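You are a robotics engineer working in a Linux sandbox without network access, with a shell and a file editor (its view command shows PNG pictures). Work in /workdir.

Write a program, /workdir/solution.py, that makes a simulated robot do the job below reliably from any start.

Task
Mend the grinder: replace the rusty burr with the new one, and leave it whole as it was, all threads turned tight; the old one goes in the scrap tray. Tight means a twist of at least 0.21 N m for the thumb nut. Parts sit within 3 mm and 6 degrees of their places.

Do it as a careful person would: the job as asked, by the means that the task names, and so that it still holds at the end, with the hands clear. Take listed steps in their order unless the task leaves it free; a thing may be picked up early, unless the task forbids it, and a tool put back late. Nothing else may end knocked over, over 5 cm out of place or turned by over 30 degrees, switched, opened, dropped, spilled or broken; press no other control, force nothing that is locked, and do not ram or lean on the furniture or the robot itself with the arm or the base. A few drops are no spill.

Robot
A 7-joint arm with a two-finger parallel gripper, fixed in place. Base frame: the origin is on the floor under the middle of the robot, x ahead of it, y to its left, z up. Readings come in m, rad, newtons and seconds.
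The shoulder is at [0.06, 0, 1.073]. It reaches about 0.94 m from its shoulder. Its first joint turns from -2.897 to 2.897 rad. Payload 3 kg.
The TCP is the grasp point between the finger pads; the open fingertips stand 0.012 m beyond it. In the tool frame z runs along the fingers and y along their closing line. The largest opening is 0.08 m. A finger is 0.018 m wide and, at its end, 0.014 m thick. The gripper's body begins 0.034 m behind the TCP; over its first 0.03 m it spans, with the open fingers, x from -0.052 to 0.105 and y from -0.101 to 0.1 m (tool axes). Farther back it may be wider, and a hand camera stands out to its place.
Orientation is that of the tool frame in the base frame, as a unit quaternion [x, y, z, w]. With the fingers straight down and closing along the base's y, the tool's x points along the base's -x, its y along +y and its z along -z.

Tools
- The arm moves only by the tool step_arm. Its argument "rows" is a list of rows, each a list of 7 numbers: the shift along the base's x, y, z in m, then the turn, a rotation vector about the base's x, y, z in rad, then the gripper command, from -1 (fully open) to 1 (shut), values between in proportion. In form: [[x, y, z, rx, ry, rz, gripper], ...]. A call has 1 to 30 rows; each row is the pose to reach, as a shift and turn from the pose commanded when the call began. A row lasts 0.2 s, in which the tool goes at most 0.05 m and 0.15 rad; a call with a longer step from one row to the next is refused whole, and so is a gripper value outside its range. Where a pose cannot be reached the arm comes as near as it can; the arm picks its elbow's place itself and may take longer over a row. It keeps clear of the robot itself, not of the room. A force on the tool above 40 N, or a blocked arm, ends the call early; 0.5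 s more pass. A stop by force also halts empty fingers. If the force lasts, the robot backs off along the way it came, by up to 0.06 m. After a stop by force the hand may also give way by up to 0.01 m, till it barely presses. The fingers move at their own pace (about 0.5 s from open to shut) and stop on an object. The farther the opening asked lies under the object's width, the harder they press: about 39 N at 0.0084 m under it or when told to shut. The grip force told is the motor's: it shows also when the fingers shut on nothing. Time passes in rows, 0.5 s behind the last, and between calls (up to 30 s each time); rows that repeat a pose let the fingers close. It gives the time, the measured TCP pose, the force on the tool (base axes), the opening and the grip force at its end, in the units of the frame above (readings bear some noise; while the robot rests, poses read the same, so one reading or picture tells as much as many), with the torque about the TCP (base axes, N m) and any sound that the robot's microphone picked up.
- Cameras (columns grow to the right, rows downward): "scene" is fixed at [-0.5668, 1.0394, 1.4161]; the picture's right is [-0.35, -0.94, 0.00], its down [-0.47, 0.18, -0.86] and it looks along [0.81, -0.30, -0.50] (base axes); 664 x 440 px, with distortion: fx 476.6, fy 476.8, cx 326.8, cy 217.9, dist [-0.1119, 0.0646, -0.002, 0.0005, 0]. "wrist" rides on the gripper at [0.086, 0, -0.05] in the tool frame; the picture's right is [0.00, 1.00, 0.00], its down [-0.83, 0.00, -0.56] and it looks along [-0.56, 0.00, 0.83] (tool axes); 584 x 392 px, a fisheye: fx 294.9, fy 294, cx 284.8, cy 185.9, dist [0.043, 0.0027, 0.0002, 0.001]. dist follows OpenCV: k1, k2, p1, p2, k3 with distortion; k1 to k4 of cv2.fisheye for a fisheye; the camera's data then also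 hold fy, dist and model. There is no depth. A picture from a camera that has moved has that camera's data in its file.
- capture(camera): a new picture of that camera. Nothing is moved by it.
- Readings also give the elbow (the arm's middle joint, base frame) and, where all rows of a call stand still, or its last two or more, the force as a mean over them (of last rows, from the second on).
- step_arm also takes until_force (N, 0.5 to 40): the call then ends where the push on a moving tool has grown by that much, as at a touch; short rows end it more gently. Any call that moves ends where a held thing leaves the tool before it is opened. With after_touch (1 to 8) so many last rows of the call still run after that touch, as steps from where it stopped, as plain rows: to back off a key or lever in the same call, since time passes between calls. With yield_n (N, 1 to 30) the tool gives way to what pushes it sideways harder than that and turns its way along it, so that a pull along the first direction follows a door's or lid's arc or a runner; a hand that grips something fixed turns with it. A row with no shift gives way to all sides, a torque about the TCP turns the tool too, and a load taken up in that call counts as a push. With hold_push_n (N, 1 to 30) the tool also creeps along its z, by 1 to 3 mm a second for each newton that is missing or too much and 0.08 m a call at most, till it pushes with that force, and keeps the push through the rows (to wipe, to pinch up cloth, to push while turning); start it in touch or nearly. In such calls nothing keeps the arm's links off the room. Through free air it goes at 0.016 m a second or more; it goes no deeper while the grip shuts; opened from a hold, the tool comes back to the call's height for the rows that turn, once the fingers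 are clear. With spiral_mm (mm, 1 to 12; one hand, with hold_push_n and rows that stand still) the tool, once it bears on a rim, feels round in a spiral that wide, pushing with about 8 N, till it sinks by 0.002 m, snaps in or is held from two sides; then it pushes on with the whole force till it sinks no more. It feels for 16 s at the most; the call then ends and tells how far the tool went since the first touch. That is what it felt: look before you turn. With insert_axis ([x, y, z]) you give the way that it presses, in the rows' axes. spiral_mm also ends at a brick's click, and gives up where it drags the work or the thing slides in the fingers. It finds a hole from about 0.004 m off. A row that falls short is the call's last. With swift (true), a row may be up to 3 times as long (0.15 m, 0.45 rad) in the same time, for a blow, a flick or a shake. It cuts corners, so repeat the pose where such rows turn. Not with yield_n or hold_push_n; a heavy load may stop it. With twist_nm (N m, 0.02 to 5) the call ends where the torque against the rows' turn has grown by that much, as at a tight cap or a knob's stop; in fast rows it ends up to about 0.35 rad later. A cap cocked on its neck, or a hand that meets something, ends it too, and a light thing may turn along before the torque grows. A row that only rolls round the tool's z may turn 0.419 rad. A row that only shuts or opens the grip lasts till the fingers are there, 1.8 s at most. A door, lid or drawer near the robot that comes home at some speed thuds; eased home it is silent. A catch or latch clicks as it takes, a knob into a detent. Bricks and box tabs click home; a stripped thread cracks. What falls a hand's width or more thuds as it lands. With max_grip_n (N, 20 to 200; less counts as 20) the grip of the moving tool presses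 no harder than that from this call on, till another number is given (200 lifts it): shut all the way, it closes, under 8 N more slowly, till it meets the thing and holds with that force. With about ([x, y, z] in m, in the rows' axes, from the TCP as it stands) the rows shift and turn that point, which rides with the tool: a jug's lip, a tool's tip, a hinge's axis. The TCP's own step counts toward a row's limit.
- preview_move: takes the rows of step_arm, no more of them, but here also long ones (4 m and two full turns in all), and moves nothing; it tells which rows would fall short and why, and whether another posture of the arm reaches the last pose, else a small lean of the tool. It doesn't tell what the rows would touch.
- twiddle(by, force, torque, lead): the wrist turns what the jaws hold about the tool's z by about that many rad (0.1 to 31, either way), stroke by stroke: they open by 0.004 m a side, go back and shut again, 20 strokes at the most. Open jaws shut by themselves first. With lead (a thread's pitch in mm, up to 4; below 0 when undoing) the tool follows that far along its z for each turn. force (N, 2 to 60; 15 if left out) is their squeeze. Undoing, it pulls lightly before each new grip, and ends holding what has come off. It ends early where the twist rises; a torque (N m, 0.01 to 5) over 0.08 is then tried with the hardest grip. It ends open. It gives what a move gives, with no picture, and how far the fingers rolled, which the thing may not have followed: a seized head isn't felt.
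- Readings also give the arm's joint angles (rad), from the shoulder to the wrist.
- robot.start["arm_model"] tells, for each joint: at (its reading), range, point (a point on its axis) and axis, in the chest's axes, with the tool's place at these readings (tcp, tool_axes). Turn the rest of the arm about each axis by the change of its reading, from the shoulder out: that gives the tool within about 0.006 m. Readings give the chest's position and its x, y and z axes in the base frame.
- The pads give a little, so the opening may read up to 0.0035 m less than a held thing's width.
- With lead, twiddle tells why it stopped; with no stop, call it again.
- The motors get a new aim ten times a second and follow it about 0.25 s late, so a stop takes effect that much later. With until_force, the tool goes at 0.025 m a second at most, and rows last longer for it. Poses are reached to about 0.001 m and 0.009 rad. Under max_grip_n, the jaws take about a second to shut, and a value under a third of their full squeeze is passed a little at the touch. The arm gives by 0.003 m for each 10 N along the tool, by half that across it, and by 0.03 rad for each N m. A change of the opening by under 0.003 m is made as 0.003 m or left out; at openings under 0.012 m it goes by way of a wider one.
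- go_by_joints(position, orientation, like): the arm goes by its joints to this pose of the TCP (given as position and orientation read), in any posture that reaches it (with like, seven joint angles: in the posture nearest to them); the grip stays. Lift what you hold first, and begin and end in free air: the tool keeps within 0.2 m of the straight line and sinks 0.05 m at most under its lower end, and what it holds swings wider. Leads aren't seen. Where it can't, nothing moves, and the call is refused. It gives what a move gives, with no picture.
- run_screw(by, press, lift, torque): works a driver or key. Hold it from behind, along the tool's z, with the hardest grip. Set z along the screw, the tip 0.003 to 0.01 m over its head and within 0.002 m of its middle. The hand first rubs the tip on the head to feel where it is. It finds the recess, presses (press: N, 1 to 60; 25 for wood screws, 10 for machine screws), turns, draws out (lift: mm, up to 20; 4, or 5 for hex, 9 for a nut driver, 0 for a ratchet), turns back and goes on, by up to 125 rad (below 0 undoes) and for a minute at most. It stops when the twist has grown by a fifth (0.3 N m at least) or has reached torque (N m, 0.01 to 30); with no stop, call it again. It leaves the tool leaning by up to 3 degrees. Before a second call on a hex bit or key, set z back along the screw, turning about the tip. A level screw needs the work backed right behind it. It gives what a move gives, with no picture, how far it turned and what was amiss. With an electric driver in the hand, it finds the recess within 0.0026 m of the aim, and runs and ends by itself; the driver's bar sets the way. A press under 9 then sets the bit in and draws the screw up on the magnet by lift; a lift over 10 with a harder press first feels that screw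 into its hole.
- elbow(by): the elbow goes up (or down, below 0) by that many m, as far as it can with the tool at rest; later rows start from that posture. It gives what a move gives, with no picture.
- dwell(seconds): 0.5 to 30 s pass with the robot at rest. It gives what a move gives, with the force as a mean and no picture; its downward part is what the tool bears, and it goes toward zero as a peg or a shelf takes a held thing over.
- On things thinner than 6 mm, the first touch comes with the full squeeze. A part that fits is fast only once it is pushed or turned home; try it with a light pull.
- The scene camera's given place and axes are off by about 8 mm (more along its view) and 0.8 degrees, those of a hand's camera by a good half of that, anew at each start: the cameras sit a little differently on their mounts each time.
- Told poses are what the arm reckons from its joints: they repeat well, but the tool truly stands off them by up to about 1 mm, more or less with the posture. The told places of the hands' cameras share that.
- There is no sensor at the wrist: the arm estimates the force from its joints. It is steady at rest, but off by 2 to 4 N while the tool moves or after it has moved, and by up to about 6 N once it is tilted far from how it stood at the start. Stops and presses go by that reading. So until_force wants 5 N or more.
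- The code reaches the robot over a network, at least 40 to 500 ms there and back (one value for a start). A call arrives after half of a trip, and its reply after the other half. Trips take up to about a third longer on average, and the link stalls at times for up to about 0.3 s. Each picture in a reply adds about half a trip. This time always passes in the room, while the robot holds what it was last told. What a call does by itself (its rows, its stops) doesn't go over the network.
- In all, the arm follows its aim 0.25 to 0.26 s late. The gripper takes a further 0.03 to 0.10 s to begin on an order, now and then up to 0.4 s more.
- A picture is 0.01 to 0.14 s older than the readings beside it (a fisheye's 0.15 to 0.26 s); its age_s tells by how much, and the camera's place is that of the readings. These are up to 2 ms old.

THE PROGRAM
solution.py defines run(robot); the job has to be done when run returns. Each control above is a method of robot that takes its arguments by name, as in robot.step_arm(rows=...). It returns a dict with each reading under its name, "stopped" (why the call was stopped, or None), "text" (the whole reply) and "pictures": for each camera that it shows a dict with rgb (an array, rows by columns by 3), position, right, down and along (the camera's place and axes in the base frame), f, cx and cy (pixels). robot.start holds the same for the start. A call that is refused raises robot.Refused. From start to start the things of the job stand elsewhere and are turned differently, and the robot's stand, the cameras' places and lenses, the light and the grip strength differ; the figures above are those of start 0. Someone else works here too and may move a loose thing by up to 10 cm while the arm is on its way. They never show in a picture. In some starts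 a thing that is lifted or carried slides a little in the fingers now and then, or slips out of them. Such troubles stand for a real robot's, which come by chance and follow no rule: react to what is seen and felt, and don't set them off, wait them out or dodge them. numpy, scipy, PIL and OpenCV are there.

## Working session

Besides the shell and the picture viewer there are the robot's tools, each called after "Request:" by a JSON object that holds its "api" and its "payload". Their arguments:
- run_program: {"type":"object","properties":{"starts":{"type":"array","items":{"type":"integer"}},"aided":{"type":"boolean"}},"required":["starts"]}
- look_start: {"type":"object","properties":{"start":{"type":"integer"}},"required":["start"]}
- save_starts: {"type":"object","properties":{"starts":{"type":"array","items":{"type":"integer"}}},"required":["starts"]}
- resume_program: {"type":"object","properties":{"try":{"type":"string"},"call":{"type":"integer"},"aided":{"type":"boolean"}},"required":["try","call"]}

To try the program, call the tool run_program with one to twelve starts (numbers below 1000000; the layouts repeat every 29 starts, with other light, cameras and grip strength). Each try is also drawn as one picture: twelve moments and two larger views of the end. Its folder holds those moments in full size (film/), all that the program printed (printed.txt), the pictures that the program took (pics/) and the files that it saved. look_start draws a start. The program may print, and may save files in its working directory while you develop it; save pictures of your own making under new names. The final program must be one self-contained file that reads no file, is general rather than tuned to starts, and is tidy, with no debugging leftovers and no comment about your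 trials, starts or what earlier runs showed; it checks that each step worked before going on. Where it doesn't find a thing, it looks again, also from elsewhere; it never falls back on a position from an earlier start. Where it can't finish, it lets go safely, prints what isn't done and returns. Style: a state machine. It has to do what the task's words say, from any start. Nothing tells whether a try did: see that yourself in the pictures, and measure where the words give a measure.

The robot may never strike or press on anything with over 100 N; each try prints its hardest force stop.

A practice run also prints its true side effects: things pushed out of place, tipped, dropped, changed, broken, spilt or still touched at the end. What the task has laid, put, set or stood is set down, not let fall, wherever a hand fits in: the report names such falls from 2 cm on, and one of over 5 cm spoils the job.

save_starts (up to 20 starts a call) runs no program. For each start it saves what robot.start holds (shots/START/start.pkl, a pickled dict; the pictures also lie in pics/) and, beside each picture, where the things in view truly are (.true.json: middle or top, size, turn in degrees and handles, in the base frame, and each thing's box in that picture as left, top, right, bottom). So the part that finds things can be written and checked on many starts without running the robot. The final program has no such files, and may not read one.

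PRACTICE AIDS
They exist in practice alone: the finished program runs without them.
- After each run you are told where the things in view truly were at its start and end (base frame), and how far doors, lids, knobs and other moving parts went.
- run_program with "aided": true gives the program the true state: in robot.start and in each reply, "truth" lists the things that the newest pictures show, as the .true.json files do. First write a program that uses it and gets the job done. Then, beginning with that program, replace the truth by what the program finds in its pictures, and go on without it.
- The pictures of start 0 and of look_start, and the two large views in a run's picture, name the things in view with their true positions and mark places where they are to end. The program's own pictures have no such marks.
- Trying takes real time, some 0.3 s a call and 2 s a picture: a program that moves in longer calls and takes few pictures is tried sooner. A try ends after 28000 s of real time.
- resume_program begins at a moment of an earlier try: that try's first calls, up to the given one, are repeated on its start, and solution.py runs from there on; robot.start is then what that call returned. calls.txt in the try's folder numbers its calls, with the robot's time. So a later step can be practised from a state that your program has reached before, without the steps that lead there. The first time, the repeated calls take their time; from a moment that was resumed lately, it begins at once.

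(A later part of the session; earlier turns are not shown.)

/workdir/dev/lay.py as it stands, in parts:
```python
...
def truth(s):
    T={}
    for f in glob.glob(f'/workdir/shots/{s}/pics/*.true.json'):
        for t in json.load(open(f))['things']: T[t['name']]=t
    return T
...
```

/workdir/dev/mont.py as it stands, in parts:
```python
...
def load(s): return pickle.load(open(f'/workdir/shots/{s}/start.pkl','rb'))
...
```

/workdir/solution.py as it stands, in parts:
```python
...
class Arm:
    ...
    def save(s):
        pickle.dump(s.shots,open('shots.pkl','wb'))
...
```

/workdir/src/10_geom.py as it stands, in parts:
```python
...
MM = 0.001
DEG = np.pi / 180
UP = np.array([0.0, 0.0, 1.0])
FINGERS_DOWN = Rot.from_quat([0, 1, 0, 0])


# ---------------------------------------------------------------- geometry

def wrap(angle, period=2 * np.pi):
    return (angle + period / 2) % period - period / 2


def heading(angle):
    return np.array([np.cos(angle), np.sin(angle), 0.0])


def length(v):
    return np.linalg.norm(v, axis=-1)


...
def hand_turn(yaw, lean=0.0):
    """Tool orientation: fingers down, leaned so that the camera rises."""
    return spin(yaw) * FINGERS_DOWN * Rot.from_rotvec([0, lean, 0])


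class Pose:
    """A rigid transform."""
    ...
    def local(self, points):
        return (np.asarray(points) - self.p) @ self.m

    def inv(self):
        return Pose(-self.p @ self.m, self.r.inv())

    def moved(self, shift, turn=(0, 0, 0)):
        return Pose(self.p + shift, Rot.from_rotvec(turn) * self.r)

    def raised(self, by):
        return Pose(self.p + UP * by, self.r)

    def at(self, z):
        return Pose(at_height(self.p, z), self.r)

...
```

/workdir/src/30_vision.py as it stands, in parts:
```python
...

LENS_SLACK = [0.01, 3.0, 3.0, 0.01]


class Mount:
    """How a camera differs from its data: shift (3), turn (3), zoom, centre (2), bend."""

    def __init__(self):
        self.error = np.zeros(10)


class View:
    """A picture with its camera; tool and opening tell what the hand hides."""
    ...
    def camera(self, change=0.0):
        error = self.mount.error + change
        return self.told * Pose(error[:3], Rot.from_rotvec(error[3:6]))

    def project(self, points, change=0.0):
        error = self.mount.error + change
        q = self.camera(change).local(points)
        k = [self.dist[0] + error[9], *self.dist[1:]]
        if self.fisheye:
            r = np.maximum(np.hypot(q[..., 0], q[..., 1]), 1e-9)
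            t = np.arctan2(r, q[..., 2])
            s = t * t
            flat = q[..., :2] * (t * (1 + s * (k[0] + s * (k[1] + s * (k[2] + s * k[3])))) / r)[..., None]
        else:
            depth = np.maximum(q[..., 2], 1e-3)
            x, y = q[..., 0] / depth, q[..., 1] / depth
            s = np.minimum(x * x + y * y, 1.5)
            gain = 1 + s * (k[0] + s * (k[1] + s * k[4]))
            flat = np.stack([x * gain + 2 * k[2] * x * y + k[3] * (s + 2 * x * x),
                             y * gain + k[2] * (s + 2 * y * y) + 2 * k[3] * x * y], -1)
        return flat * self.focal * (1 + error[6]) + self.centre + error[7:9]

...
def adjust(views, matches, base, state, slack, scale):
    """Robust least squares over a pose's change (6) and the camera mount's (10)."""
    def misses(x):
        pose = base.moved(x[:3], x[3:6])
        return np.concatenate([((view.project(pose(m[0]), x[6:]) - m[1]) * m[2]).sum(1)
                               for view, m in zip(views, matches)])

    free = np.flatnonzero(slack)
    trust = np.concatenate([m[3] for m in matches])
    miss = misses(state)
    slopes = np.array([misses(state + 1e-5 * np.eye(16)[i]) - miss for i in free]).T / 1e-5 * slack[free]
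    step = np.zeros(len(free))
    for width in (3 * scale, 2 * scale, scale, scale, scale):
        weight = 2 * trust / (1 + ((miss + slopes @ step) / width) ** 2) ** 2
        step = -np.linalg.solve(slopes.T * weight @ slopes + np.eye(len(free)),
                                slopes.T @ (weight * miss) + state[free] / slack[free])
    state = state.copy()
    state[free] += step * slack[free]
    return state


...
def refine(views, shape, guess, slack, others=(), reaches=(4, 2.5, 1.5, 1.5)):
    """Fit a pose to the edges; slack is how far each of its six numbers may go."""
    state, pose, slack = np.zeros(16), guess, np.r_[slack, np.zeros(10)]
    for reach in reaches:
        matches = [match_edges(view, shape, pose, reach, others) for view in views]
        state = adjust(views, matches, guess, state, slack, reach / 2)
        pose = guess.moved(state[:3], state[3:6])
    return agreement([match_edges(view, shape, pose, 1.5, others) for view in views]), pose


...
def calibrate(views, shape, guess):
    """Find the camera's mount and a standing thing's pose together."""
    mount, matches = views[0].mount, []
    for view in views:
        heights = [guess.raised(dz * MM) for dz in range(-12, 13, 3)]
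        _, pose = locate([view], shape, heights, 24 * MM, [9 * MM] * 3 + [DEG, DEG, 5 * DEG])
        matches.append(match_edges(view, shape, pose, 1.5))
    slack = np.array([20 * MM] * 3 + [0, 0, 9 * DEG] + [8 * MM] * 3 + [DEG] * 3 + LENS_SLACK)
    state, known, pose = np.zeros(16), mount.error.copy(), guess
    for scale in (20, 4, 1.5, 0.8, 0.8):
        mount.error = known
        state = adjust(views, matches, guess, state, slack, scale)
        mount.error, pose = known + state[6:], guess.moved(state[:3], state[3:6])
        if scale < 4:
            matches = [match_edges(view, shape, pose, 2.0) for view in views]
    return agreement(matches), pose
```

View /workdir/view/m.jpg

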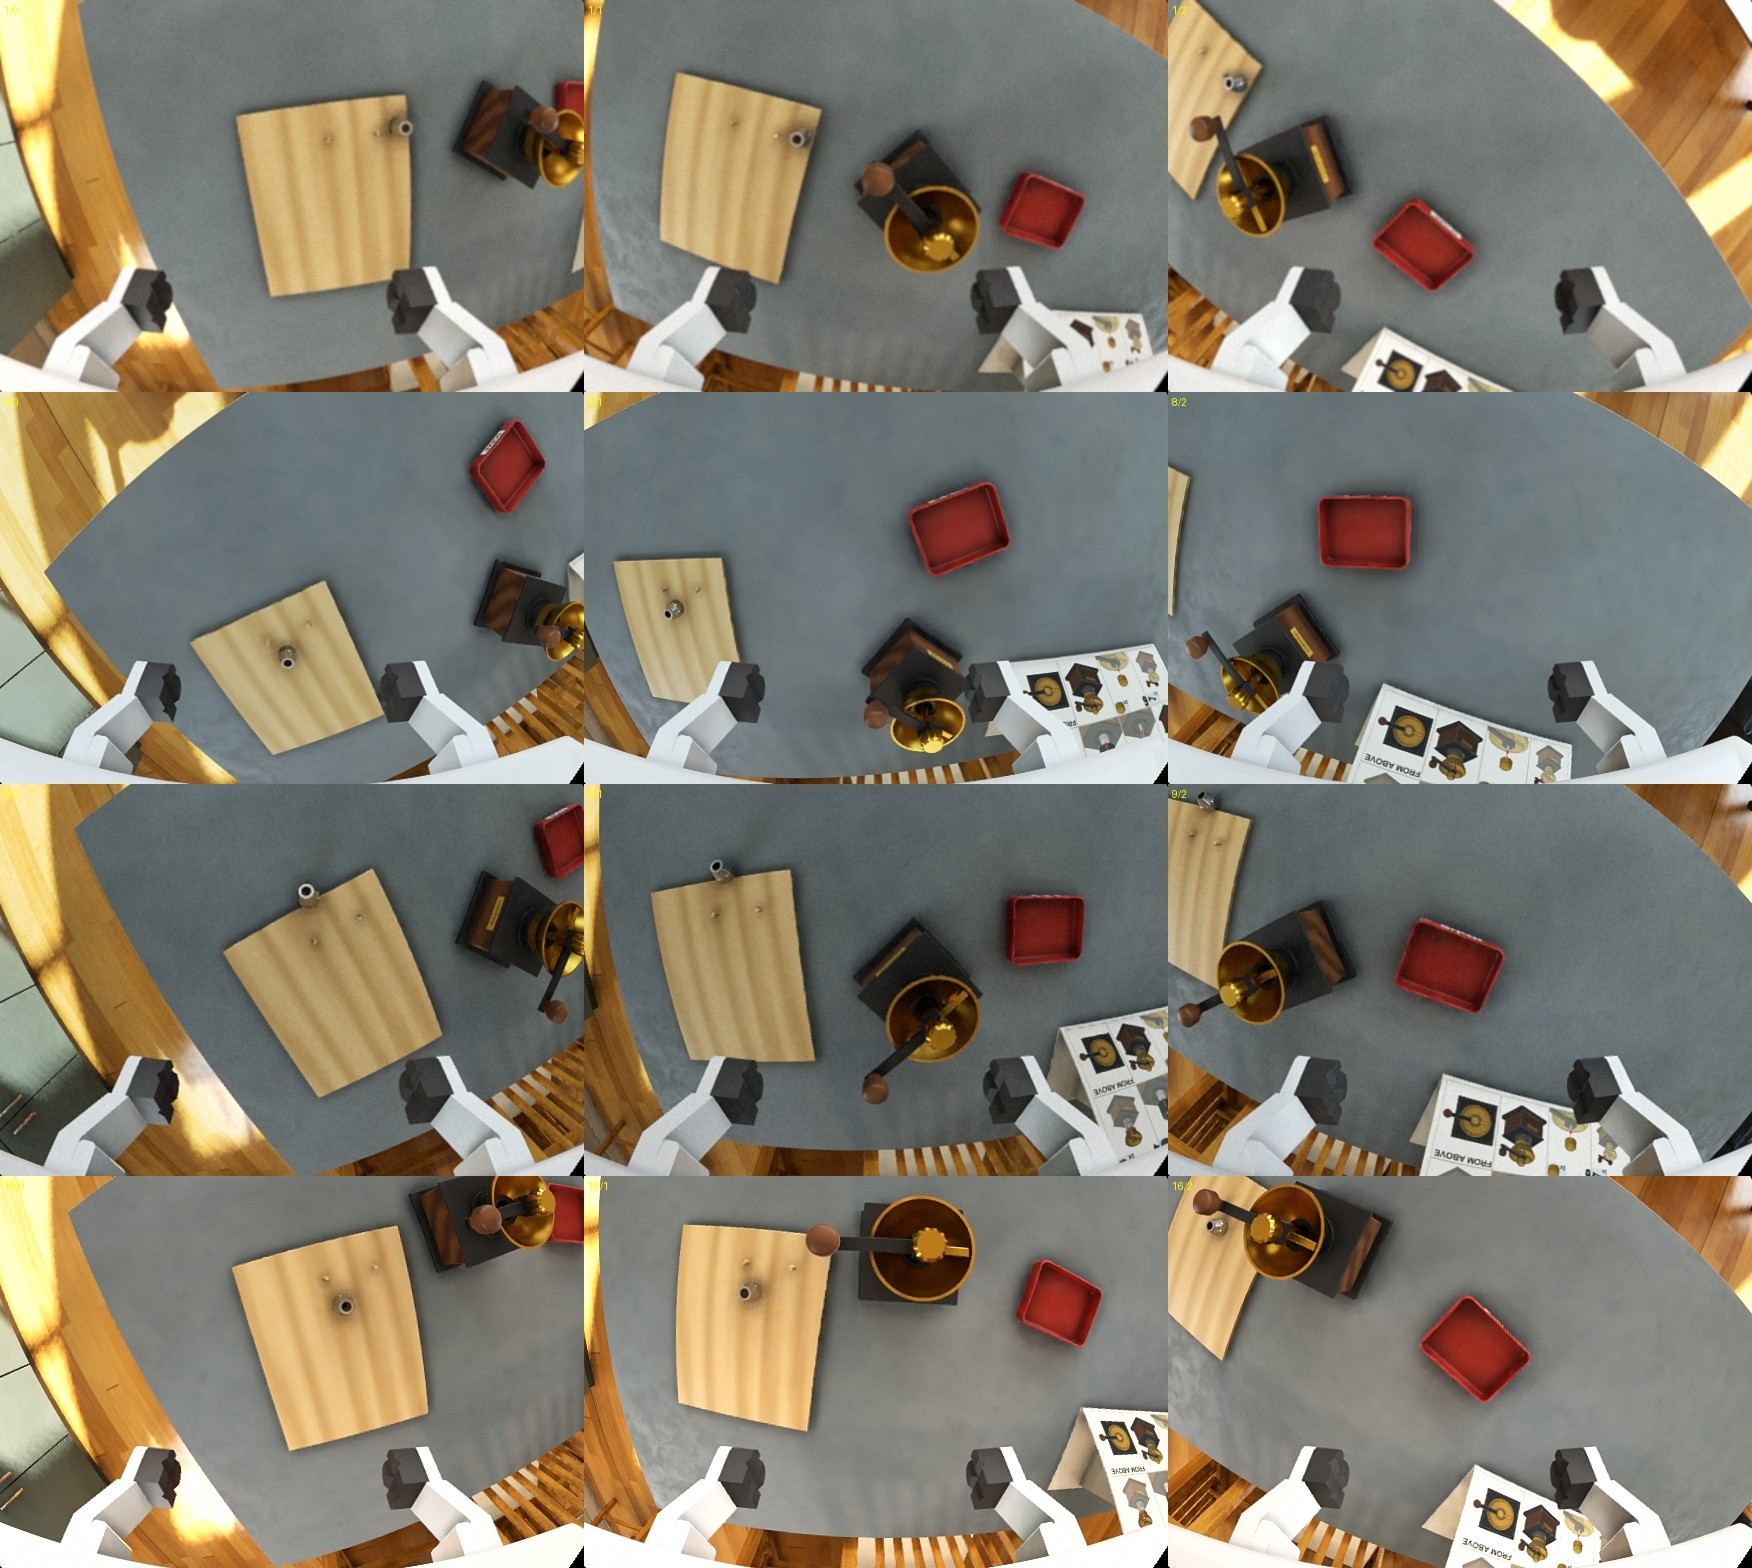

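```bash
cd /workdir && cat dev/e3.py dev/e4.py; python3 - <<'E'
import pickle,numpy as np
for s in (0,1,9,16,27):
    d=pickle.load(open(f'/workdir/shots/{s}/start.pkl','rb'))
    print({k:v for k,v in d.items() if k in('position','orientation','chest position','joint angles','elbow')})
print(d.keys()); print({k:v for k,v in d['pictures']['wrist'].items() if k!='rgb'}); print(d['arm_model'])
E
ls runs/00*; tail -5 runs/009*/calls.txt
```

```text
def main(robot,a):
    a.g=1
    G=np.array([0.305,0.615]); gy=np.radians(-31)
    def T(n):
        t=a.truth.get(n); print('   ',n,t and (t['centre'],t['yaw'],t['tilt'],t['foot_top_z']))
    def at(z,xy=G): return [xy[0],xy[1],z]
    def side(tag,z=0.87,d=0.14):
        R=down(gy+1.57)*Rot.from_euler('y',-0.6)
        ax=R.apply([-0.56,0,0.83]); c=np.array([G[0],G[1],z])-ax*d
        p=c-R.apply([0.086,0,-0.05])
        a.move(at(1.0,p),R); a.move(p,R,hold=2); a.shot(tag); a.move(at(1.0,p),R)
    def look(tag):
        a.move(at(0.98),down(gy),g=-1); a.move(at(0.93),hold=2); a.shot(tag)
        a.move(at(0.98)); side(tag+'side',0.89)
    def put(xy,z,R,w,n):
        a.move(at(0.99,xy),R); a.move(at(z+0.015,xy),hold=2); a.show('pre'); a.shot(n+' held'); T(n)
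        a.move(at(z-0.005,xy),step=0.002,until_force=6); a.show('touch')
        a.move(g=grip(w),hold=2); a.show('open'); a.move(at(z+0.06,xy),hold=2); a.shot(n+' put'); T(n); a.move(at(0.99,xy))
    P=[np.array(x) for x in [(0.36,0.42),(0.62,0.55),(0.66,0.44),(0.22,0.5)]]
    a.move(at(0.99)); a.move(R=down(gy)); o=robot.elbow(by=0.2); a.note(o); print(o['text']); put(P[0],0.735,down(gy),0.05,'thumb nut')
    look('crank')
    a.move(at(0.96),down(gy),g=grip(0.045)); a.move(at(0.889),step=0.02,hold=1); a.shot('c'); T('grinder crank')
    a.move(g=1,hold=2); a.show('grip crank'); a.shot('c'); T('grinder crank')
    for z in [0.893,0.897,0.905,0.93]:
        a.move(at(z),step=0.003); a.show('lift')
    a.shot('c'); T('grinder crank'); T('hand grinder body')
    a.move(at(0.99)); put(P[1],0.741,down(gy),0.05,'grinder crank')
    look('hopper')
    a.move(at(0.96),down(gy),g=grip(0.036)); a.move(at(0.876),step=0.02,hold=1); a.show('at hopper')
    a.move(g=1,hold=2); a.show('grip hopper'); a.shot('h'); T('bean hopper')
    for z in [0.88,0.885,0.90,0.93]:
        a.move(at(z),step=0.004); a.show('lift')
    a.move(at(0.99)); a.shot('h'); T('bean hopper'); T('hand grinder body'); T('ring burr')
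    put(P[2],0.776,down(gy),0.04,'bean hopper')
    look('ring')
    a.save()
def main(robot,a):
    G=np.array([0.305,0.615]); gy=np.radians(-31)
    def az(xy): return np.arctan2(xy[1],xy[0]-0.06)
    def T(n):
        t=a.truth.get(n); print('   ',n,t and (t['centre'],t['yaw'],t['tilt'],t['foot_top_z']))
    def at(z,xy=G): return [xy[0],xy[1],z]
    def side(tag,xy,z,d,yaw,t=-0.6):
        R=down(yaw,t)
        ax=R.apply([-0.56,0,0.83]); c=np.array([xy[0],xy[1],z])-ax*d
        p=c-R.apply([0.086,0,-0.05])
        a.move(at(1.0,p),R); a.move(p,R,hold=2); a.shot(tag); a.move(at(1.0,p),R)
    def put(xy,z,R,w,n):
        a.move(at(0.97,xy),R); a.move(at(z+0.015,xy),hold=2); a.show('pre'); a.shot(n+' held'); T(n)
        a.move(at(z-0.005,xy),step=0.002,until_force=6); a.show('touch'); print(a.last['joint angles'])
        a.move(g=grip(w),hold=2); a.show('open'); a.move(at(z+0.06,xy),hold=2); a.shot(n+' put'); T(n); a.move(at(0.97,xy))
    tl=np.radians(48)
    for n,w,P,zt in [('ring burr',0.07,(0.22,0.47),0.72),('rusty burr',0.05,(0.11,0.58),0.72)]:
        a.move(at(0.97),down(az(G)+2.7,tl),g=grip(w)); a.move(at(0.92),hold=2); a.shot('over')
        a.move(at(0.86),step=0.02,hold=2); a.shot('over')
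        a.move(at(0.826),step=0.005,until_force=8); a.show('at'); print(a.last['joint angles']); a.shot('at'); a.shot('sc','scene')
        a.move(g=1,hold=2); a.show('grip'); a.shot('grip'); T(n)
        for z in [0.83,0.85,0.88,0.94]:
            a.move(at(z),step=0.005); a.show('lift')
        a.shot('up'); T(n); T('hand grinder body')
        put(P,zt+0.022,down(az(P)+2.7,tl),w,n)
    side('rusty',P,0.735,0.12,az(P),-0.35)
    side('shaft',G,0.86,0.13,gy+1.57,-0.7)
    side('shaft',G,0.88,0.10,gy+1.57+0.4,-0.7)
    side('new',(0.521,0.561),0.745,0.11,0.9,-0.35)
{'position': [0.0532, 0.391, 1.146], 'orientation': [0.0, 1.0, 0.0, 0.0], 'joint angles': [1.152, -0.571, 0.361, 2.395, 0.201, 1.293, 1.405], 'elbow': [-0.01, -0.085, 1.3809], 'chest position': [-0.0, 0.0001, 1.073]}
{'position': [0.4031, 0.2702, 1.0815], 'orientation': [0.001, 1.0, 0.0, 0.0], 'joint angles': [0.632, -0.342, 0.033, 2.409, 0.014, 1.077, 0.658], 'elbow': [0.035, -0.0148, 1.3981], 'chest position': [-0.0002, 0.0, 1.073]}
{'position': [0.3775, -0.3052, 1.074], 'orientation': [0.0, 1.0, 0.0, 0.0], 'joint angles': [0.106, -0.473, -0.799, 2.396, -0.374, 1.117, -0.464], 'elbow': [-0.0257, -0.0689, 1.3801], 'chest position': [-0.0001, 0.0001, 1.0731]}
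{'position': [0.4262, 0.2305, 1.0535], 'orientation': [0.001, 1.0, 0.001, -0.003], 'joint angles': [0.532, -0.323, 0.026, 2.466, 0.016, 1.004, 0.552], 'elbow': [0.04, -0.0089, 1.3989], 'chest position': [0.0001, -0.0002, 1.0731]}
{'position': [0.3931, 0.1192, 1.0898], 'orientation': [0.0, 1.0, 0.0, 0.0], 'joint angles': [0.333, -0.628, 0.009, 2.616, 0.005, 1.152, 0.339], 'elbow': [-0.052, -0.0378, 1.3771], 'chest position': [-0.0001, 0.0, 1.073]}
dict_keys(['stopped', 'text', 't', 'position', 'orientation', 'wrist_force', 'wrist_torque', 'opening', 'finger_force', 'joint angles', 'elbow', 'chest position', 'chest axes', 'pictures', 'arm_model'])
{'position': array([0.3062, 0.1198, 1.1403]), 'right': array([-5.e-04,  1.e+00,  7.e-04]), 'down': array([0.8274, 0.    , 0.5617]), 'along': array([ 0.5617,  0.0009, -0.8274]), 'f': 294.9, 'cx': 284.8, 'cy': 185.9, 'fy': 294.0, 'dist': array([0.043 , 0.0027, 0.0002, 0.001 ]), 'model': 'fisheye', 'age_s': 0.195}
{'at': [0.33336, -0.62762, 0.00942, 2.6166, 0.00593, 1.15209, 0.33824], 'range': [[-2.86234, 2.86234], [-1.72788, 1.72788], [-2.86234, 2.86234], [0.10472, 3.03687], [-2.86234, 2.86234], [-0.57596, 3.12414], [-3.64774, 2.07694]], 'point': [[0.06, 0.0, 0.0], [0.06, 0.0, 0.0], [-0.1153, -0.0607, 0.2558], [-0.0525, -0.0381, 0.3042], [0.3099, 0.09, 0.2237], [0.3099, 0.09, 0.2237], [0.393, 0.1192, 0.1167]], 'axis': [[0.0, 0.0, 1.0], [-0.3272, 0.945, 0.0], [-0.5549, -0.1921, 0.8095], [-0.3343, 0.9424, -0.0055], [0.862, 0.3034, -0.4061], [-0.332, 0.9433, 0.0], [0.0004, 0.0001, -1.0]], 'slides': [False, False, False, False, False, False, False], 'tcp': [0.393, 0.1192, 0.0167], 'tool_axes': [[-1.0, -0.0003, -0.0004], [-0.0003, 1.0, 0.0001], [0.0004, 0.0001, -1.0]]}
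runs/003_start0:
calls.txt
film
film.png
pics
printed.txt
shots.pkl
solution.py

runs/004_start17:
calls.txt
film
film.png
pics
printed.txt
shots.pkl
solution.py

runs/005_start17:
calls.txt
film
film.png
pics
printed.txt
shots.pkl
solution.py

runs/006_start17:
calls.txt
film
film.png
pics
printed.txt
shots.pkl
solution.py

runs/007_start17:
calls.txt
film
film.png
pics
printed.txt
shots.pkl
solution.py

runs/008_start17:
calls.txt
film
film.png
pics
printed.txt
shots.pkl
solution.py

runs/009_start17:
calls.txt
film
film.png
pics
printed.txt
shots.pkl
solution.py
120 397.9 s step_arm
121 399.8 s step_arm
122 402.1 s step_arm
123 402.4 s capture
124 404.4 s step_arm
```

```bash
cd /workdir && python3 - <<'E'
import re
s=open('src/30_vision.py').read()
s=s.replace('''LENS_SLACK = [0.01, 3.0, 3.0, 0.01]


class Mount:
    """How a camera differs from its data: shift (3), turn (3), zoom, centre (2), bend."""

    def __init__(self):
        self.error = np.zeros(10)''','''class Mount:
    """How a camera's true place differs from the told one: shift (3) and turn (3)."""

    def __init__(self):
        self.error = np.zeros(6)''')
s=s.replace('''        error = self.mount.error + change
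        q = self.camera(change).local(points)
        k = [self.dist[0] + error[9], *self.dist[1:]]
''','''        q, k = self.camera(change).local(points), self.dist
''')
s=s.replace("return flat * self.focal * (1 + error[6]) + self.centre + error[7:9]","return flat * self.focal + self.centre")
s=s.replace("camera mount's (10)","camera mount's (6)").replace("np.eye(16)","np.eye(12)").replace("np.zeros(16)","np.zeros(12)").replace("np.r_[slack, np.zeros(10)]","np.r_[slack, np.zeros(6)]").replace(" + LENS_SLACK","")
open('src/30_vision.py','w').write(s)
E
cat > src/40_arm.py <<'E'

# --------------------------------------------------------------------- arm

class Trouble(Exception):
    """A step did not go as it should."""


def bearing(point):
    return np.arctan2(point[1] - SHOULDER[1], point[0] - SHOULDER[0])


def hand_angles(pose):
    """Split a tool orientation into a swing (x, y) and a yaw within the wrist's range."""
    q = (pose.r * FINGERS_DOWN.inv()).as_quat()
    middle = bearing(pose.p) + WRIST_MIDDLE
    yaw = middle + wrap(2 * np.arctan2(q[2], q[3]) - middle)
    return np.r_[(pose.r * hand_turn(yaw).inv()).as_rotvec()[:2], yaw]


def wrist_twist(pose):
    return abs(hand_angles(pose)[2] - bearing(pose.p) - WRIST_MIDDLE)


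def stretch(pose):
    """The distance from shoulder to wrist that a tool pose needs."""
    flange = pose.p - 0.207 * pose.axis - SHOULDER
    along = flange @ pose.axis
    return np.hypot(along, length(flange - along * pose.axis) - 0.088)


def way_between(start, end, stride, swing=0.13):
    a, b = hand_angles(start), hand_angles(end)
    count = int(max(length(end.p - start.p) / stride, length(b - a) / swing)) + 1
    poses = []
    for share in np.arange(1, count + 1) / count:
        x, y, yaw = a + share * (b - a)
        poses.append(Pose(start.p + share * (end.p - start.p), Rot.from_rotvec([x, y, 0]) * hand_turn(yaw)))
    return poses


class Arm:
    """The robot's controls, with the latest readings."""

    def __init__(self, robot):
        self.robot, self.mount, self.grip = robot, Mount(), -1.0
        self._note(robot.start)

    def _note(self, reply):
        self.pose = Pose(reply["position"], Rot.from_quat(reply["orientation"]))
        self.force = np.array(reply["wrist_force"])
        self.opening = reply["opening"]
        self.reply = reply
        return reply

    def call(self, control, **arguments):
        try:
            return self._note(getattr(self.robot, control)(**arguments))
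        except self.robot.Refused as refusal:
            raise Trouble(f"{control} was refused: {refusal}") from refusal

    def rows(self, steps, **options):
        """Run rows of six numbers with the present grip; gives why they were stopped."""
        rows = [[*map(float, step), self.grip] for step in steps]
        return self.call("step_arm", rows=rows, **options)["stopped"]

    def follow(self, poses, **options):
        start = self.pose
        return self.rows([[*(pose.p - start.p), *(pose.r * start.r.inv()).as_rotvec()] for pose in poses], **options)

    def go(self, *goals, stride=0.035, rest=1):
        """Move through free air along straight lines."""
        poses = [self.pose]
        for goal in goals:
            poses += way_between(poses[-1], goal, stride)
        for first in range(1, len(poses), 26):
            part = poses[first:first + 26]
            stopped = self.follow(part + part[-1:] * rest)
            if stopped or length(self.pose.p - part[-1].p) > 0.012 or (self.pose.r * part[-1].r.inv()).magnitude() > 0.1:
                raise Trouble(f"the arm did not arrive ({stopped or 'out of reach'})")

    def settle(self, goal):
        """Work off the last fraction of a millimetre."""
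        for _ in range(4):
            shift, turn = goal.p - self.pose.p, (goal.r * self.pose.r.inv()).as_rotvec()
            if length(shift[:2]) < 0.2 * MM and abs(shift[2]) < 0.6 * MM and length(turn) < 0.5 * DEG:
                return
            self.rows([np.r_[shift, turn] * 0.8] * 2)

    def shift(self, by, stride, **options):
        count = min(int(length(by) / stride) + 1, 30)
        return self.rows([[*(by * k / count), 0, 0, 0] for k in range(1, count + 1)], **options)

    def jaws(self, width, **options):
        self.grip = float(np.clip(1 - width / 0.04, -1, 1))
        self.rows(np.zeros((2, 6)), **options)

    def look(self):
        picture = self.robot.capture(camera="wrist")["pictures"]["wrist"]
        return View(picture, self.mount, self.pose, self.opening)

E
python3 - <<'E'
s=open('/workdir/src/10_geom.py').read()
s=s.replace('FINGERS_DOWN = Rot.from_quat([0, 1, 0, 0])\n','FINGERS_DOWN = Rot.from_quat([0, 1, 0, 0])\nSHOULDER = np.array([0.06, 0.0, 1.073])\nWRIST_MIDDLE = 0.785\n')
open('/workdir/src/10_geom.py','w').write(s)
E
cat > dev/rec.py <<'E'


# ---- dev recorder
import pickle as _pk
class _Rec:
    def __init__(s, robot):
        s._r=robot; s.start=robot.start; s.Refused=robot.Refused; s.log=[('start',{},robot.start)]; s.truth={}; s._t(robot.start)
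    def _t(s,o):
        for x in o.get('truth') or []: s.truth[x['name']]=x
    def __getattr__(s,n):
        f=getattr(s._r,n)
        def g(**kw):
            try: o=f(**kw)
            except s.Refused as e:
                s.log.append((n,kw,{'refused':str(e)})); raise
            s.log.append((n,kw,o)); s._t(o); return o
        return g
_run=run
def run(robot):
    r=_Rec(robot)
    try: _run(r)
    finally: _pk.dump(r.log,open('log.pkl','wb'))
E
cat > dev/x.py <<'E'
np.set_printoptions(precision=2,suppress=True,linewidth=200)
def st(a,tag,ref=None):
    o=a.reply
    d=a.pose.p*1e3 if ref is None else (a.pose.p-ref.p)*1e3
    print(tag,'#%d'%(len(a.robot.log)-1),d,'F',o['wrist_force'],'T',o['wrist_torque'],'op',o['opening'],o['stopped'] or '')
def tr(a,*ns):
    for n in ns:
        t=a.robot.truth.get(n); print('    ',n,t and (t['centre'],t['yaw'],t['tilt'],t['foot_top_z']))
def P(xy,z,yaw,lean=0): return Pose([xy[0],xy[1],z],hand_turn(yaw,lean))
def hop(a,g,z=0.97): a.go(a.pose.at(z),g.at(z),g)
E
cat > dev/e7.py <<'E'
def run(robot):
    a=Arm(robot)
    G=np.array(robot.truth['thumb nut']['centre']); gy=robot.truth['thumb nut']['yaw']*DEG; A=bearing(G); L=48*DEG
    N=np.array(robot.truth['new burr']['centre'])
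    spots=dict(nut=(0.40,0.40),crank=(0.56,0.42),hopper=(0.66,0.52),ring=(0.28,0.42),rusty=(0.16,0.48))
    parts=[('nut',.903,A,0,.045,.0146),('crank',.889,gy+np.pi,0,.045,.014),('hopper',.876,gy+np.pi,0,.036,.048),('ring',.826,A+2.7,L,.07,.022),('rusty',.826,A+2.7,L,.05,.022)]
    for n,z,yaw,l,w,h in parts:
        g=P(G,z,yaw,l); a.go(a.pose.at(max(.97,a.pose.p[2])),g.at(.97)); a.jaws(0.08); a.look(); a.go(g.at(.94)); a.jaws(w); a.look(); a.go(g,stride=.01); a.settle(g)
        if n=='nut':
            for k in range(9):
                if a.call('twiddle',by=-12.56,lead=-1.0,force=25)['stopped']: break
        a.jaws(0); st(a,n+' grip'); a.look()
        a.go(a.pose.at(.95),stride=.006); a.look()
        s=spots[n]; g=P(s,.745+h,yaw-A+bearing(s),l); hop(a,g); a.look()
        a.shift(-UP*.03,.002,until_force=6); st(a,n+' put'); a.jaws(w); a.go(a.pose.raised(.05),stride=.01); a.jaws(.08); a.look()
    g=P(N,N[2]+.007,bearing(N)+2.7,L); hop(a,g.raised(.05)); a.look(); a.jaws(.05); a.go(g,stride=.005); a.settle(g); a.look(); a.jaws(0); st(a,'new'); a.look()
    hop(a,P(G,.93,A+2.7,L)); a.look(); tr(a,'new burr','hand grinder body','thumb nut','grinder crank','bean hopper','ring burr'); a.call('dwell',seconds=.5); st(a,'end')
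E
cat > mk.sh <<'E'
#!/bin/sh
# mk.sh eN : experiment ; mk.sh dev : program + recorder ; mk.sh : final
cd /workdir
case "$1" in
 e*) cat src/[1234]0_*.py dev/x.py dev/$1.py dev/rec.py > solution.py;;
 dev) cat src/*.py dev/trace.py dev/rec.py > solution.py;;
 *) cat src/*.py > solution.py;;
esac
python3 -m py_compile solution.py && rm -rf __pycache__ && wc -l solution.py
E
chmod +x mk.sh; ./mk.sh e7; cat > /tmp/a.py <<'E'
import pickle
S=pickle.load(open('/workdir/data/e4.pkl','rb'))
from PIL import Image
Image.fromarray(S[3]['pic']['rgb']).save('/workdir/view/m.jpg')
E
python3 /tmp/a.py; grep -h -i board runs/009*/printed.txt | head
```

```text
545 solution.py
```

Request:
{"api": "run_program", "payload": {"starts": [17], "aided": true}}

```text
start 17: the program ran to its end; ended at 396 s after 126 calls; force stops 0; side effects: mill cone is still touched; picture: runs/012_start17/film.png
truly, at the start (base frame, m): hand grinder body middle [0.305, 0.615, 0.81], turned -31.0 degrees; new burr middle [0.521, 0.561, 0.743], turned -139.0 degrees; ring burr middle [0.305, 0.615, 0.82], turned -31.0 degrees; bean hopper middle [0.305, 0.615, 0.852], turned -31.0 degrees; grinder crank middle [0.342, 0.593, 0.895], turned -31.0 degrees; thumb nut middle [0.305, 0.615, 0.898], turned -31.0 degrees; rusty burr middle [0.305, 0.615, 0.819], turned -31.0 degrees; mill scrap top [0.224, 0.783, 0.724], turned -54.0 degrees
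truly, at the end (base frame, m): hand grinder body middle [0.305, 0.614, 0.81], turned -31.0 degrees; new burr middle [0.305, 0.615, 0.923], turned -121.0 degrees; ring burr middle [0.28, 0.42, 0.736], turned -37.0 degrees; bean hopper middle [0.66, 0.52, 0.752], turned -58.0 degrees; grinder crank middle [0.582, 0.384, 0.747], turned -59.0 degrees; thumb nut middle [0.4, 0.4, 0.729], turned -56.0 degrees; rusty burr middle [0.161, 0.481, 0.735], turned -18.0 degrees; mill scrap top [0.224, 0.783, 0.724], turned -54.0 degrees; scrap tray middle [0.224, 0.783, 0.734], turned -54.0 degrees; grinder parts board middle [0.583, 0.481, 0.73], turned -60.0 degrees
nut grip #16 [305.5 615.6 912.7] F [0.6, -0.1, -1.0] T [0.05, 0.12, -0.06] op 0.0269 
nut put #23 [400.3 399.8 733. ] F [-0.8, -0.3, 2.1] T [-0.04, 0.07, 0.0] op 0.0269 stopped in row 16: the force on the tool changed by as much as was asked; the commanded pose now lies on the row's line, as far along as the tool got
crank grip #39 [304.9 614.9 889.2] F [0.6, 0.5, 0.6] T [-0.06, 0.11, 0.04] op 0.0218 
crank put #45 [560.3 420.9 740.8] F [0.6, -1.0, 1.4] T [0.03, 0.26, 0.05] op 0.0218 stopped in row 13: the force on the tool changed by as much as was asked; the commanded pose now lies on the row's line, as far along as the tool got
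hopper grip #61 [305.3 615.5 876.6] F [0.2, 0.7, 0.3] T [-0.05, 0.16, -0.01] op 0.0216 
hopper put #67 [659.9 520.3 776.8] F [0.5, -0.4, 1.1] T [0.09, 0.12, 0.07] op 0.0216 stopped in row 12: the force on the tool changed by as much as was asked; the commanded pose now lies on the row's line, as far along as the tool got
ring grip #83 [305.4 615.1 826.3] F [1.4, -3.4, -2.3] T [0.32, -0.21, 0.21] op 0.0485 
ring put #89 [279.6 420.1 742.3] F [1.1, -2.5, -4.3] T [0.07, -0.14, 0.22] op 0.0485 stopped in row 15: the force on the tool changed by as much as was asked; the commanded pose now lies on the row's line, as far along as the tool got
rusty grip #102 [304.8 614.5 826.2] F [2.4, -3.2, -0.9] T [0.14, -0.05, 0.25] op 0.0283 
rusty put #108 [160.5 480.4 741.8] F [0.1, -2.9, -0.3] T [0.16, -0.16, 0.09] op 0.0283 stopped in row 15: the force on the tool changed by as much as was asked; the commanded pose now lies on the row's line, as far along as the tool got
new #122 [521.2 560.7 749.8] F [1.2, -2.0, -0.4] T [-0.09, -0.2, 0.26] op 0.0293 
     new burr ([0.305, 0.615, 0.923], -121.0, 0, [0.908, 0.938])
     hand grinder body ([0.305, 0.614, 0.81], -31.0, 0, [0.72, 0.9])
     thumb nut ([0.4, 0.4, 0.729], -56.0, 0, [0.72, 0.738])
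     grinder crank ([0.582, 0.384, 0.747], -59.0, 0, [0.728, 0.766])
     bean hopper ([0.66, 0.52, 0.752], -58.0, 0, [0.728, 0.776])
     ring burr ([0.28, 0.42, 0.736], -37.0, 0, [0.72, 0.752])
end #126 [304.8 615.3 930.4] F [2.2, -3.0, -3.0] T [0.2, -0.17, 0.31] op 0.0293
```

```bash
cd /workdir && cat > dev/e8.py <<'E'
def run(robot):
    a=Arm(robot); g=a.pose; 
    ex=heading(hand_angles(g)[2]); ey=np.cross(UP,ex)
    for dx,dy in [(0,0),(.7,0),(1.4,0),(2.2,0),(3.5,0),(-.7,0),(-1.4,0),(-2.2,0),(-3.5,0),(0,.7),(0,1.4),(0,2.2),(0,-.7),(0,-1.4),(0,-2.2)]:
        h=g.moved((ex*dx+ey*dy)*MM).at(.925); a.go(h); a.settle(h); f0=a.force
        s=a.shift(-UP*.103,.004,until_force=7)
        e=(a.pose.p-g.p)*1e3; f=a.force-f0; a.look()
        print(dx,dy,'z %.1f'%(a.pose.p[2]*1e3),'e %.1f %.1f'%(e@ex,e@ey),'F %.1f %.1f %.1f'%(f@ex,f@ey,f[2]),bool(s),[(robot.truth[n]['centre'],robot.truth[n]['tilt']) for n in('new burr','hand grinder body')])
        a.shift(UP*(.925-a.pose.p[2]),.008)
E
./mk.sh e8
```

```text
537 solution.py
```

Request:
{"api": "resume_program", "payload": {"try": "012_start17", "call": 126, "aided": true}}

```text
start 17: the program ran to its end; ended at 620 s after 113 calls; force stops 0; side effects: none; picture: runs/013_start17/film.png
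truly, at the start (base frame, m): hand grinder body middle [0.305, 0.615, 0.81], turned -31.0 degrees; new burr middle [0.521, 0.561, 0.743], turned -139.0 degrees; ring burr middle [0.305, 0.615, 0.82], turned -31.0 degrees; bean hopper middle [0.305, 0.615, 0.852], turned -31.0 degrees; grinder crank middle [0.342, 0.593, 0.895], turned -31.0 degrees; thumb nut middle [0.305, 0.615, 0.898], turned -31.0 degrees; rusty burr middle [0.305, 0.615, 0.819], turned -31.0 degrees; mill scrap top [0.224, 0.783, 0.724], turned -54.0 degrees
truly, at the end (base frame, m): hand grinder body middle [0.306, 0.614, 0.81], turned -31.0 degrees; new burr middle [0.306, 0.615, 0.819], turned -128.0 degrees; ring burr middle [0.28, 0.42, 0.736], turned -37.0 degrees; bean hopper middle [0.66, 0.52, 0.752], turned -58.0 degrees; grinder crank middle [0.582, 0.384, 0.747], turned -59.0 degrees; thumb nut middle [0.4, 0.4, 0.729], turned -56.0 degrees; rusty burr middle [0.161, 0.481, 0.735], turned -18.0 degrees; mill scrap top [0.224, 0.783, 0.724], turned -54.0 degrees; scrap tray middle [0.224, 0.783, 0.734], turned -54.0 degrees; grinder parts board middle [0.583, 0.481, 0.73], turned -60.0 degrees
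0 0 z 822.6 e 0.2 0.4 F 0.8 -1.0 -0.9 False [([0.306, 0.615, 0.819], 0), ([0.306, 0.614, 0.81], 0)]
0.7 0 z 822.1 e 0.4 -0.8 F -0.4 1.0 0.3 False [([0.306, 0.615, 0.819], 0), ([0.306, 0.614, 0.81], 0)]
1.4 0 z 822.8 e 0.9 0.1 F -0.6 -0.5 2.8 False [([0.306, 0.615, 0.819], 0), ([0.306, 0.614, 0.81], 0)]
2.2 0 z 822.2 e 1.9 0.8 F -1.4 0.2 2.2 False [([0.306, 0.615, 0.819], 0), ([0.306, 0.614, 0.81], 0)]
3.5 0 z 822.3 e 3.2 -0.1 F -0.9 -0.1 -0.5 False [([0.306, 0.615, 0.819], 0), ([0.306, 0.614, 0.81], 0)]
-0.7 0 z 822.2 e -0.5 -0.1 F 0.3 -1.4 0.8 False [([0.306, 0.615, 0.819], 0), ([0.306, 0.614, 0.81], 0)]
-1.4 0 z 822.6 e -1.3 0.1 F 0.7 0.3 1.1 False [([0.306, 0.615, 0.819], 0), ([0.306, 0.614, 0.81], 0)]
-2.2 0 z 822.0 e -2.6 -0.4 F -0.6 0.7 0.6 False [([0.306, 0.615, 0.819], 0), ([0.306, 0.614, 0.81], 0)]
-3.5 0 z 822.0 e -4.1 -0.3 F 0.4 1.0 0.1 False [([0.306, 0.615, 0.819], 0), ([0.306, 0.614, 0.81], 0)]
0 0.7 z 821.9 e -0.5 0.8 F 1.6 -1.1 0.0 False [([0.306, 0.615, 0.819], 0), ([0.306, 0.614, 0.81], 0)]
0 1.4 z 822.2 e 0.4 1.4 F -1.3 0.1 0.9 False [([0.306, 0.615, 0.819], 0), ([0.306, 0.614, 0.81], 0)]
0 2.2 z 822.6 e -0.1 2.7 F -0.2 -1.2 0.6 False [([0.306, 0.615, 0.819], 0), ([0.306, 0.614, 0.81], 0)]
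0 -0.7 z 822.4 e 0.1 -1.3 F 0.5 -1.4 0.5 False [([0.306, 0.615, 0.819], 0), ([0.306, 0.614, 0.81], 0)]
0 -1.4 z 822.0 e -0.1 -1.3 F 0.2 0.5 -0.2 False [([0.306, 0.615, 0.819], 0), ([0.306, 0.614, 0.81], 0)]
0 -2.2 z 822.1 e 0.0 -2.1 F 0.9 0.5 -0.2 False [([0.306, 0.615, 0.819], 0), ([0.306, 0.614, 0.81], 0)]
```

```bash
cd /workdir && cat > dev/lg.py <<'E'
import sys,pickle,glob,numpy as np
run=sorted(glob.glob(f'/workdir/runs/{sys.argv[1]}'))[0]
L=pickle.load(open(run+'/log.pkl','rb'))
a,b=int(sys.argv[2]),int(sys.argv[3]); names=sys.argv[4:]
for i,(n,kw,o) in list(enumerate(L))[a:b]:
    k={x:(round(y,3) if isinstance(y,float) else y) for x,y in kw.items() if x!='rows'}
    if 'rows' in kw: k['n']=len(kw['rows']); k['last']=np.round(np.array(kw['rows'][-1])*[1e3,1e3,1e3,57.3,57.3,57.3,1],1).tolist()
    if 'position' in o: print(i,n[:5],k,'t',o['t'],o['position'],'F',o['wrist_force'],'Tz',o['wrist_torque'][2],'op',o['opening'],(o['stopped'] or '')[:110],o.get('sound',''))
    elif 'refused' in o: print(i,n,o)
    else: print(i,n,[(t['name'],t['centre'],t['yaw'],t['tilt']) for t in o.get('truth',[]) if any(x in t['name'] for x in names)])
E
python3 dev/lg.py 013_start17 0 14
```

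```text
0 start {} t 396.1 [0.3047, 0.6153, 0.9304] F [2.2, -3.0, -3.0] Tz 0.31 op 0.0293  
1 step_ {'n': 2, 'last': [0.0, 0.0, -5.4, 0.0, -0.0, -0.0, -1.0]} t 397.7 [0.3047, 0.6152, 0.9252] F [1.3, -2.4, -0.7] Tz 0.35 op 0.0799  
2 step_ {'until_force': 7, 'n': 26, 'last': [-0.0, -0.0, -103.0, 0.0, 0.0, 0.0, -1.0]} t 403.7 [0.3048, 0.6149, 0.8226] F [0.0, -2.2, -1.6] Tz 0.12 op 0.0799  
3 capture []
4 step_ {'n': 13, 'last': [0.0, 0.0, 102.4, 0.0, 0.0, 0.0, -1.0]} t 407.4 [0.3046, 0.6149, 0.9241] F [1.2, -2.9, -2.1] Tz 0.18 op 0.0799  
5 step_ {'n': 2, 'last': [-0.4, -0.1, 0.9, 0.1, 0.0, 0.0, -1.0]} t 408.6 [0.3048, 0.6147, 0.9252] F [1.2, -2.4, -1.9] Tz 0.19 op 0.0799  
6 step_ {'n': 2, 'last': [-0.5, 0.1, -0.2, 0.0, 0.0, 0.0, -1.0]} t 409.8 [0.3037, 0.6146, 0.9253] F [1.5, -2.6, -1.2] Tz 0.21 op 0.0799  
7 step_ {'n': 2, 'last': [0.4, 0.2, -0.2, 0.0, 0.0, 0.0, -1.0]} t 410.9 [0.3038, 0.6146, 0.9252] F [1.5, -2.6, -1.2] Tz 0.22 op 0.0799  
8 step_ {'n': 2, 'last': [0.3, 0.2, -0.2, 0.0, 0.0, 0.0, -1.0]} t 412.0 [0.3047, 0.6147, 0.9251] F [1.3, -1.8, -1.5] Tz 0.14 op 0.0799  
9 step_ {'n': 2, 'last': [-0.4, 0.1, -0.1, 0.0, 0.0, 0.0, -1.0]} t 413.2 [0.3045, 0.6159, 0.9251] F [1.0, -2.1, -1.0] Tz 0.16 op 0.0799  
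10 step_ {'until_force': 7, 'n': 26, 'last': [-0.0, -0.0, -103.0, 0.0, 0.0, 0.0, -1.0]} t 419.1 [0.3039, 0.6156, 0.8221] F [2.0, -2.6, -0.7] Tz 0.35 op 0.0799  
11 capture []
12 step_ {'n': 13, 'last': [0.0, 0.0, 102.9, 0.0, 0.0, 0.0, -1.0]} t 422.9 [0.3038, 0.6153, 0.9242] F [1.0, -3.0, -2.1] Tz 0.1 op 0.0799  
13 step_ {'n': 2, 'last': [-0.1, -1.0, 0.8, 0.1, 0.0, 0.0, -1.0]} t 424.0 [0.304, 0.6143, 0.925] F [0.6, -2.8, -2.0] Tz 0.17 op 0.0799  
```

```bash
cd /workdir && sed -i 's/a=Arm(robot); g=a.pose; /a=Arm(robot); g=a.pose; a.grip=1.0/' dev/e8.py && ./mk.sh e8
```

```text
537 solution.py
```

Request:
{"api": "resume_program", "payload": {"try": "012_start17", "call": 126, "aided": true}}

```text
start 17: the program ran to its end; ended at 546 s after 102 calls; force stops 0; side effects: mill body is still touched; picture: runs/014_start17/film.png
truly, at the start (base frame, m): hand grinder body middle [0.305, 0.615, 0.81], turned -31.0 degrees; new burr middle [0.521, 0.561, 0.743], turned -139.0 degrees; ring burr middle [0.305, 0.615, 0.82], turned -31.0 degrees; bean hopper middle [0.305, 0.615, 0.852], turned -31.0 degrees; grinder crank middle [0.342, 0.593, 0.895], turned -31.0 degrees; thumb nut middle [0.305, 0.615, 0.898], turned -31.0 degrees; rusty burr middle [0.305, 0.615, 0.819], turned -31.0 degrees; mill scrap top [0.224, 0.783, 0.724], turned -54.0 degrees
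truly, at the end (base frame, m): hand grinder body middle [0.305, 0.618, 0.829], turned -32.0 degrees; new burr middle [0.305, 0.618, 0.838], turned -173.0 degrees; ring burr middle [0.28, 0.42, 0.736], turned -37.0 degrees; bean hopper middle [0.66, 0.52, 0.752], turned -58.0 degrees; grinder crank middle [0.582, 0.384, 0.747], turned -59.0 degrees; thumb nut middle [0.4, 0.4, 0.729], turned -56.0 degrees; rusty burr middle [0.161, 0.481, 0.735], turned -18.0 degrees; mill scrap top [0.224, 0.783, 0.724], turned -54.0 degrees; scrap tray middle [0.224, 0.783, 0.734], turned -54.0 degrees; grinder parts board middle [0.583, 0.481, 0.73], turned -60.0 degrees
0 0 z 826.2 e -0.0 0.6 F 1.2 1.4 0.8 True [([0.305, 0.615, 0.819], 0), ([0.305, 0.614, 0.81], 0)]
0.7 0 z 826.2 e 0.1 0.4 F -0.3 1.5 3.3 True [([0.305, 0.615, 0.819], 0), ([0.305, 0.614, 0.81], 0)]
1.4 0 z 826.1 e 0.8 0.5 F -1.8 1.3 3.3 True [([0.305, 0.614, 0.819], 0), ([0.305, 0.614, 0.81], 0)]
2.2 0 z 826.1 e 0.8 1.0 F -2.2 1.8 3.2 True [([0.305, 0.614, 0.819], 0), ([0.305, 0.614, 0.81], 0)]
3.5 0 z 905.0 e 3.0 0.2 F -1.6 -0.4 1.2 True [([0.305, 0.614, 0.819], 0), ([0.305, 0.615, 0.81], 0)]
-0.7 0 z 905.0 e -0.5 0.1 F 1.6 -0.1 1.6 True [([0.307, 0.617, 0.819], 0), ([0.307, 0.617, 0.81], 0)]
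-1.4 0 z 905.1 e -1.3 -0.4 F -0.5 -1.9 0.9 True [([0.307, 0.618, 0.819], 0), ([0.307, 0.618, 0.81], 0)]
-2.2 0 z 905.2 e -2.3 0.9 F 1.2 1.0 3.2 True [([0.309, 0.617, 0.819], 0), ([0.309, 0.618, 0.81], 0)]
-3.5 0 z 905.1 e -3.4 0.9 F 0.3 -0.1 1.9 True [([0.309, 0.618, 0.819], 0), ([0.309, 0.618, 0.81], 0)]
0 0.7 z 905.3 e -0.2 0.8 F -1.5 -0.7 1.0 True [([0.307, 0.616, 0.819], 0), ([0.307, 0.617, 0.81], 0)]
0 1.4 z 905.2 e 0.3 1.2 F 0.5 -0.1 0.8 True [([0.307, 0.615, 0.819], 0), ([0.307, 0.616, 0.81], 0)]
0 2.2 z 905.2 e -0.0 1.3 F 0.4 -2.4 0.4 True [([0.308, 0.616, 0.819], 0), ([0.308, 0.616, 0.81], 0)]
0 -0.7 z 905.2 e -0.2 -1.0 F -0.2 -0.2 3.6 True [([0.306, 0.618, 0.819], 0), ([0.306, 0.618, 0.81], 0)]
0 -1.4 z 905.2 e 1.2 -1.8 F 0.0 0.9 2.4 True [([0.305, 0.617, 0.819], 0), ([0.304, 0.617, 0.81], 0)]
0 -2.2 z 905.2 e 1.1 -2.2 F -1.4 0.6 3.3 True [([0.305, 0.618, 0.819], 0), ([0.304, 0.618, 0.81], 0)]
```

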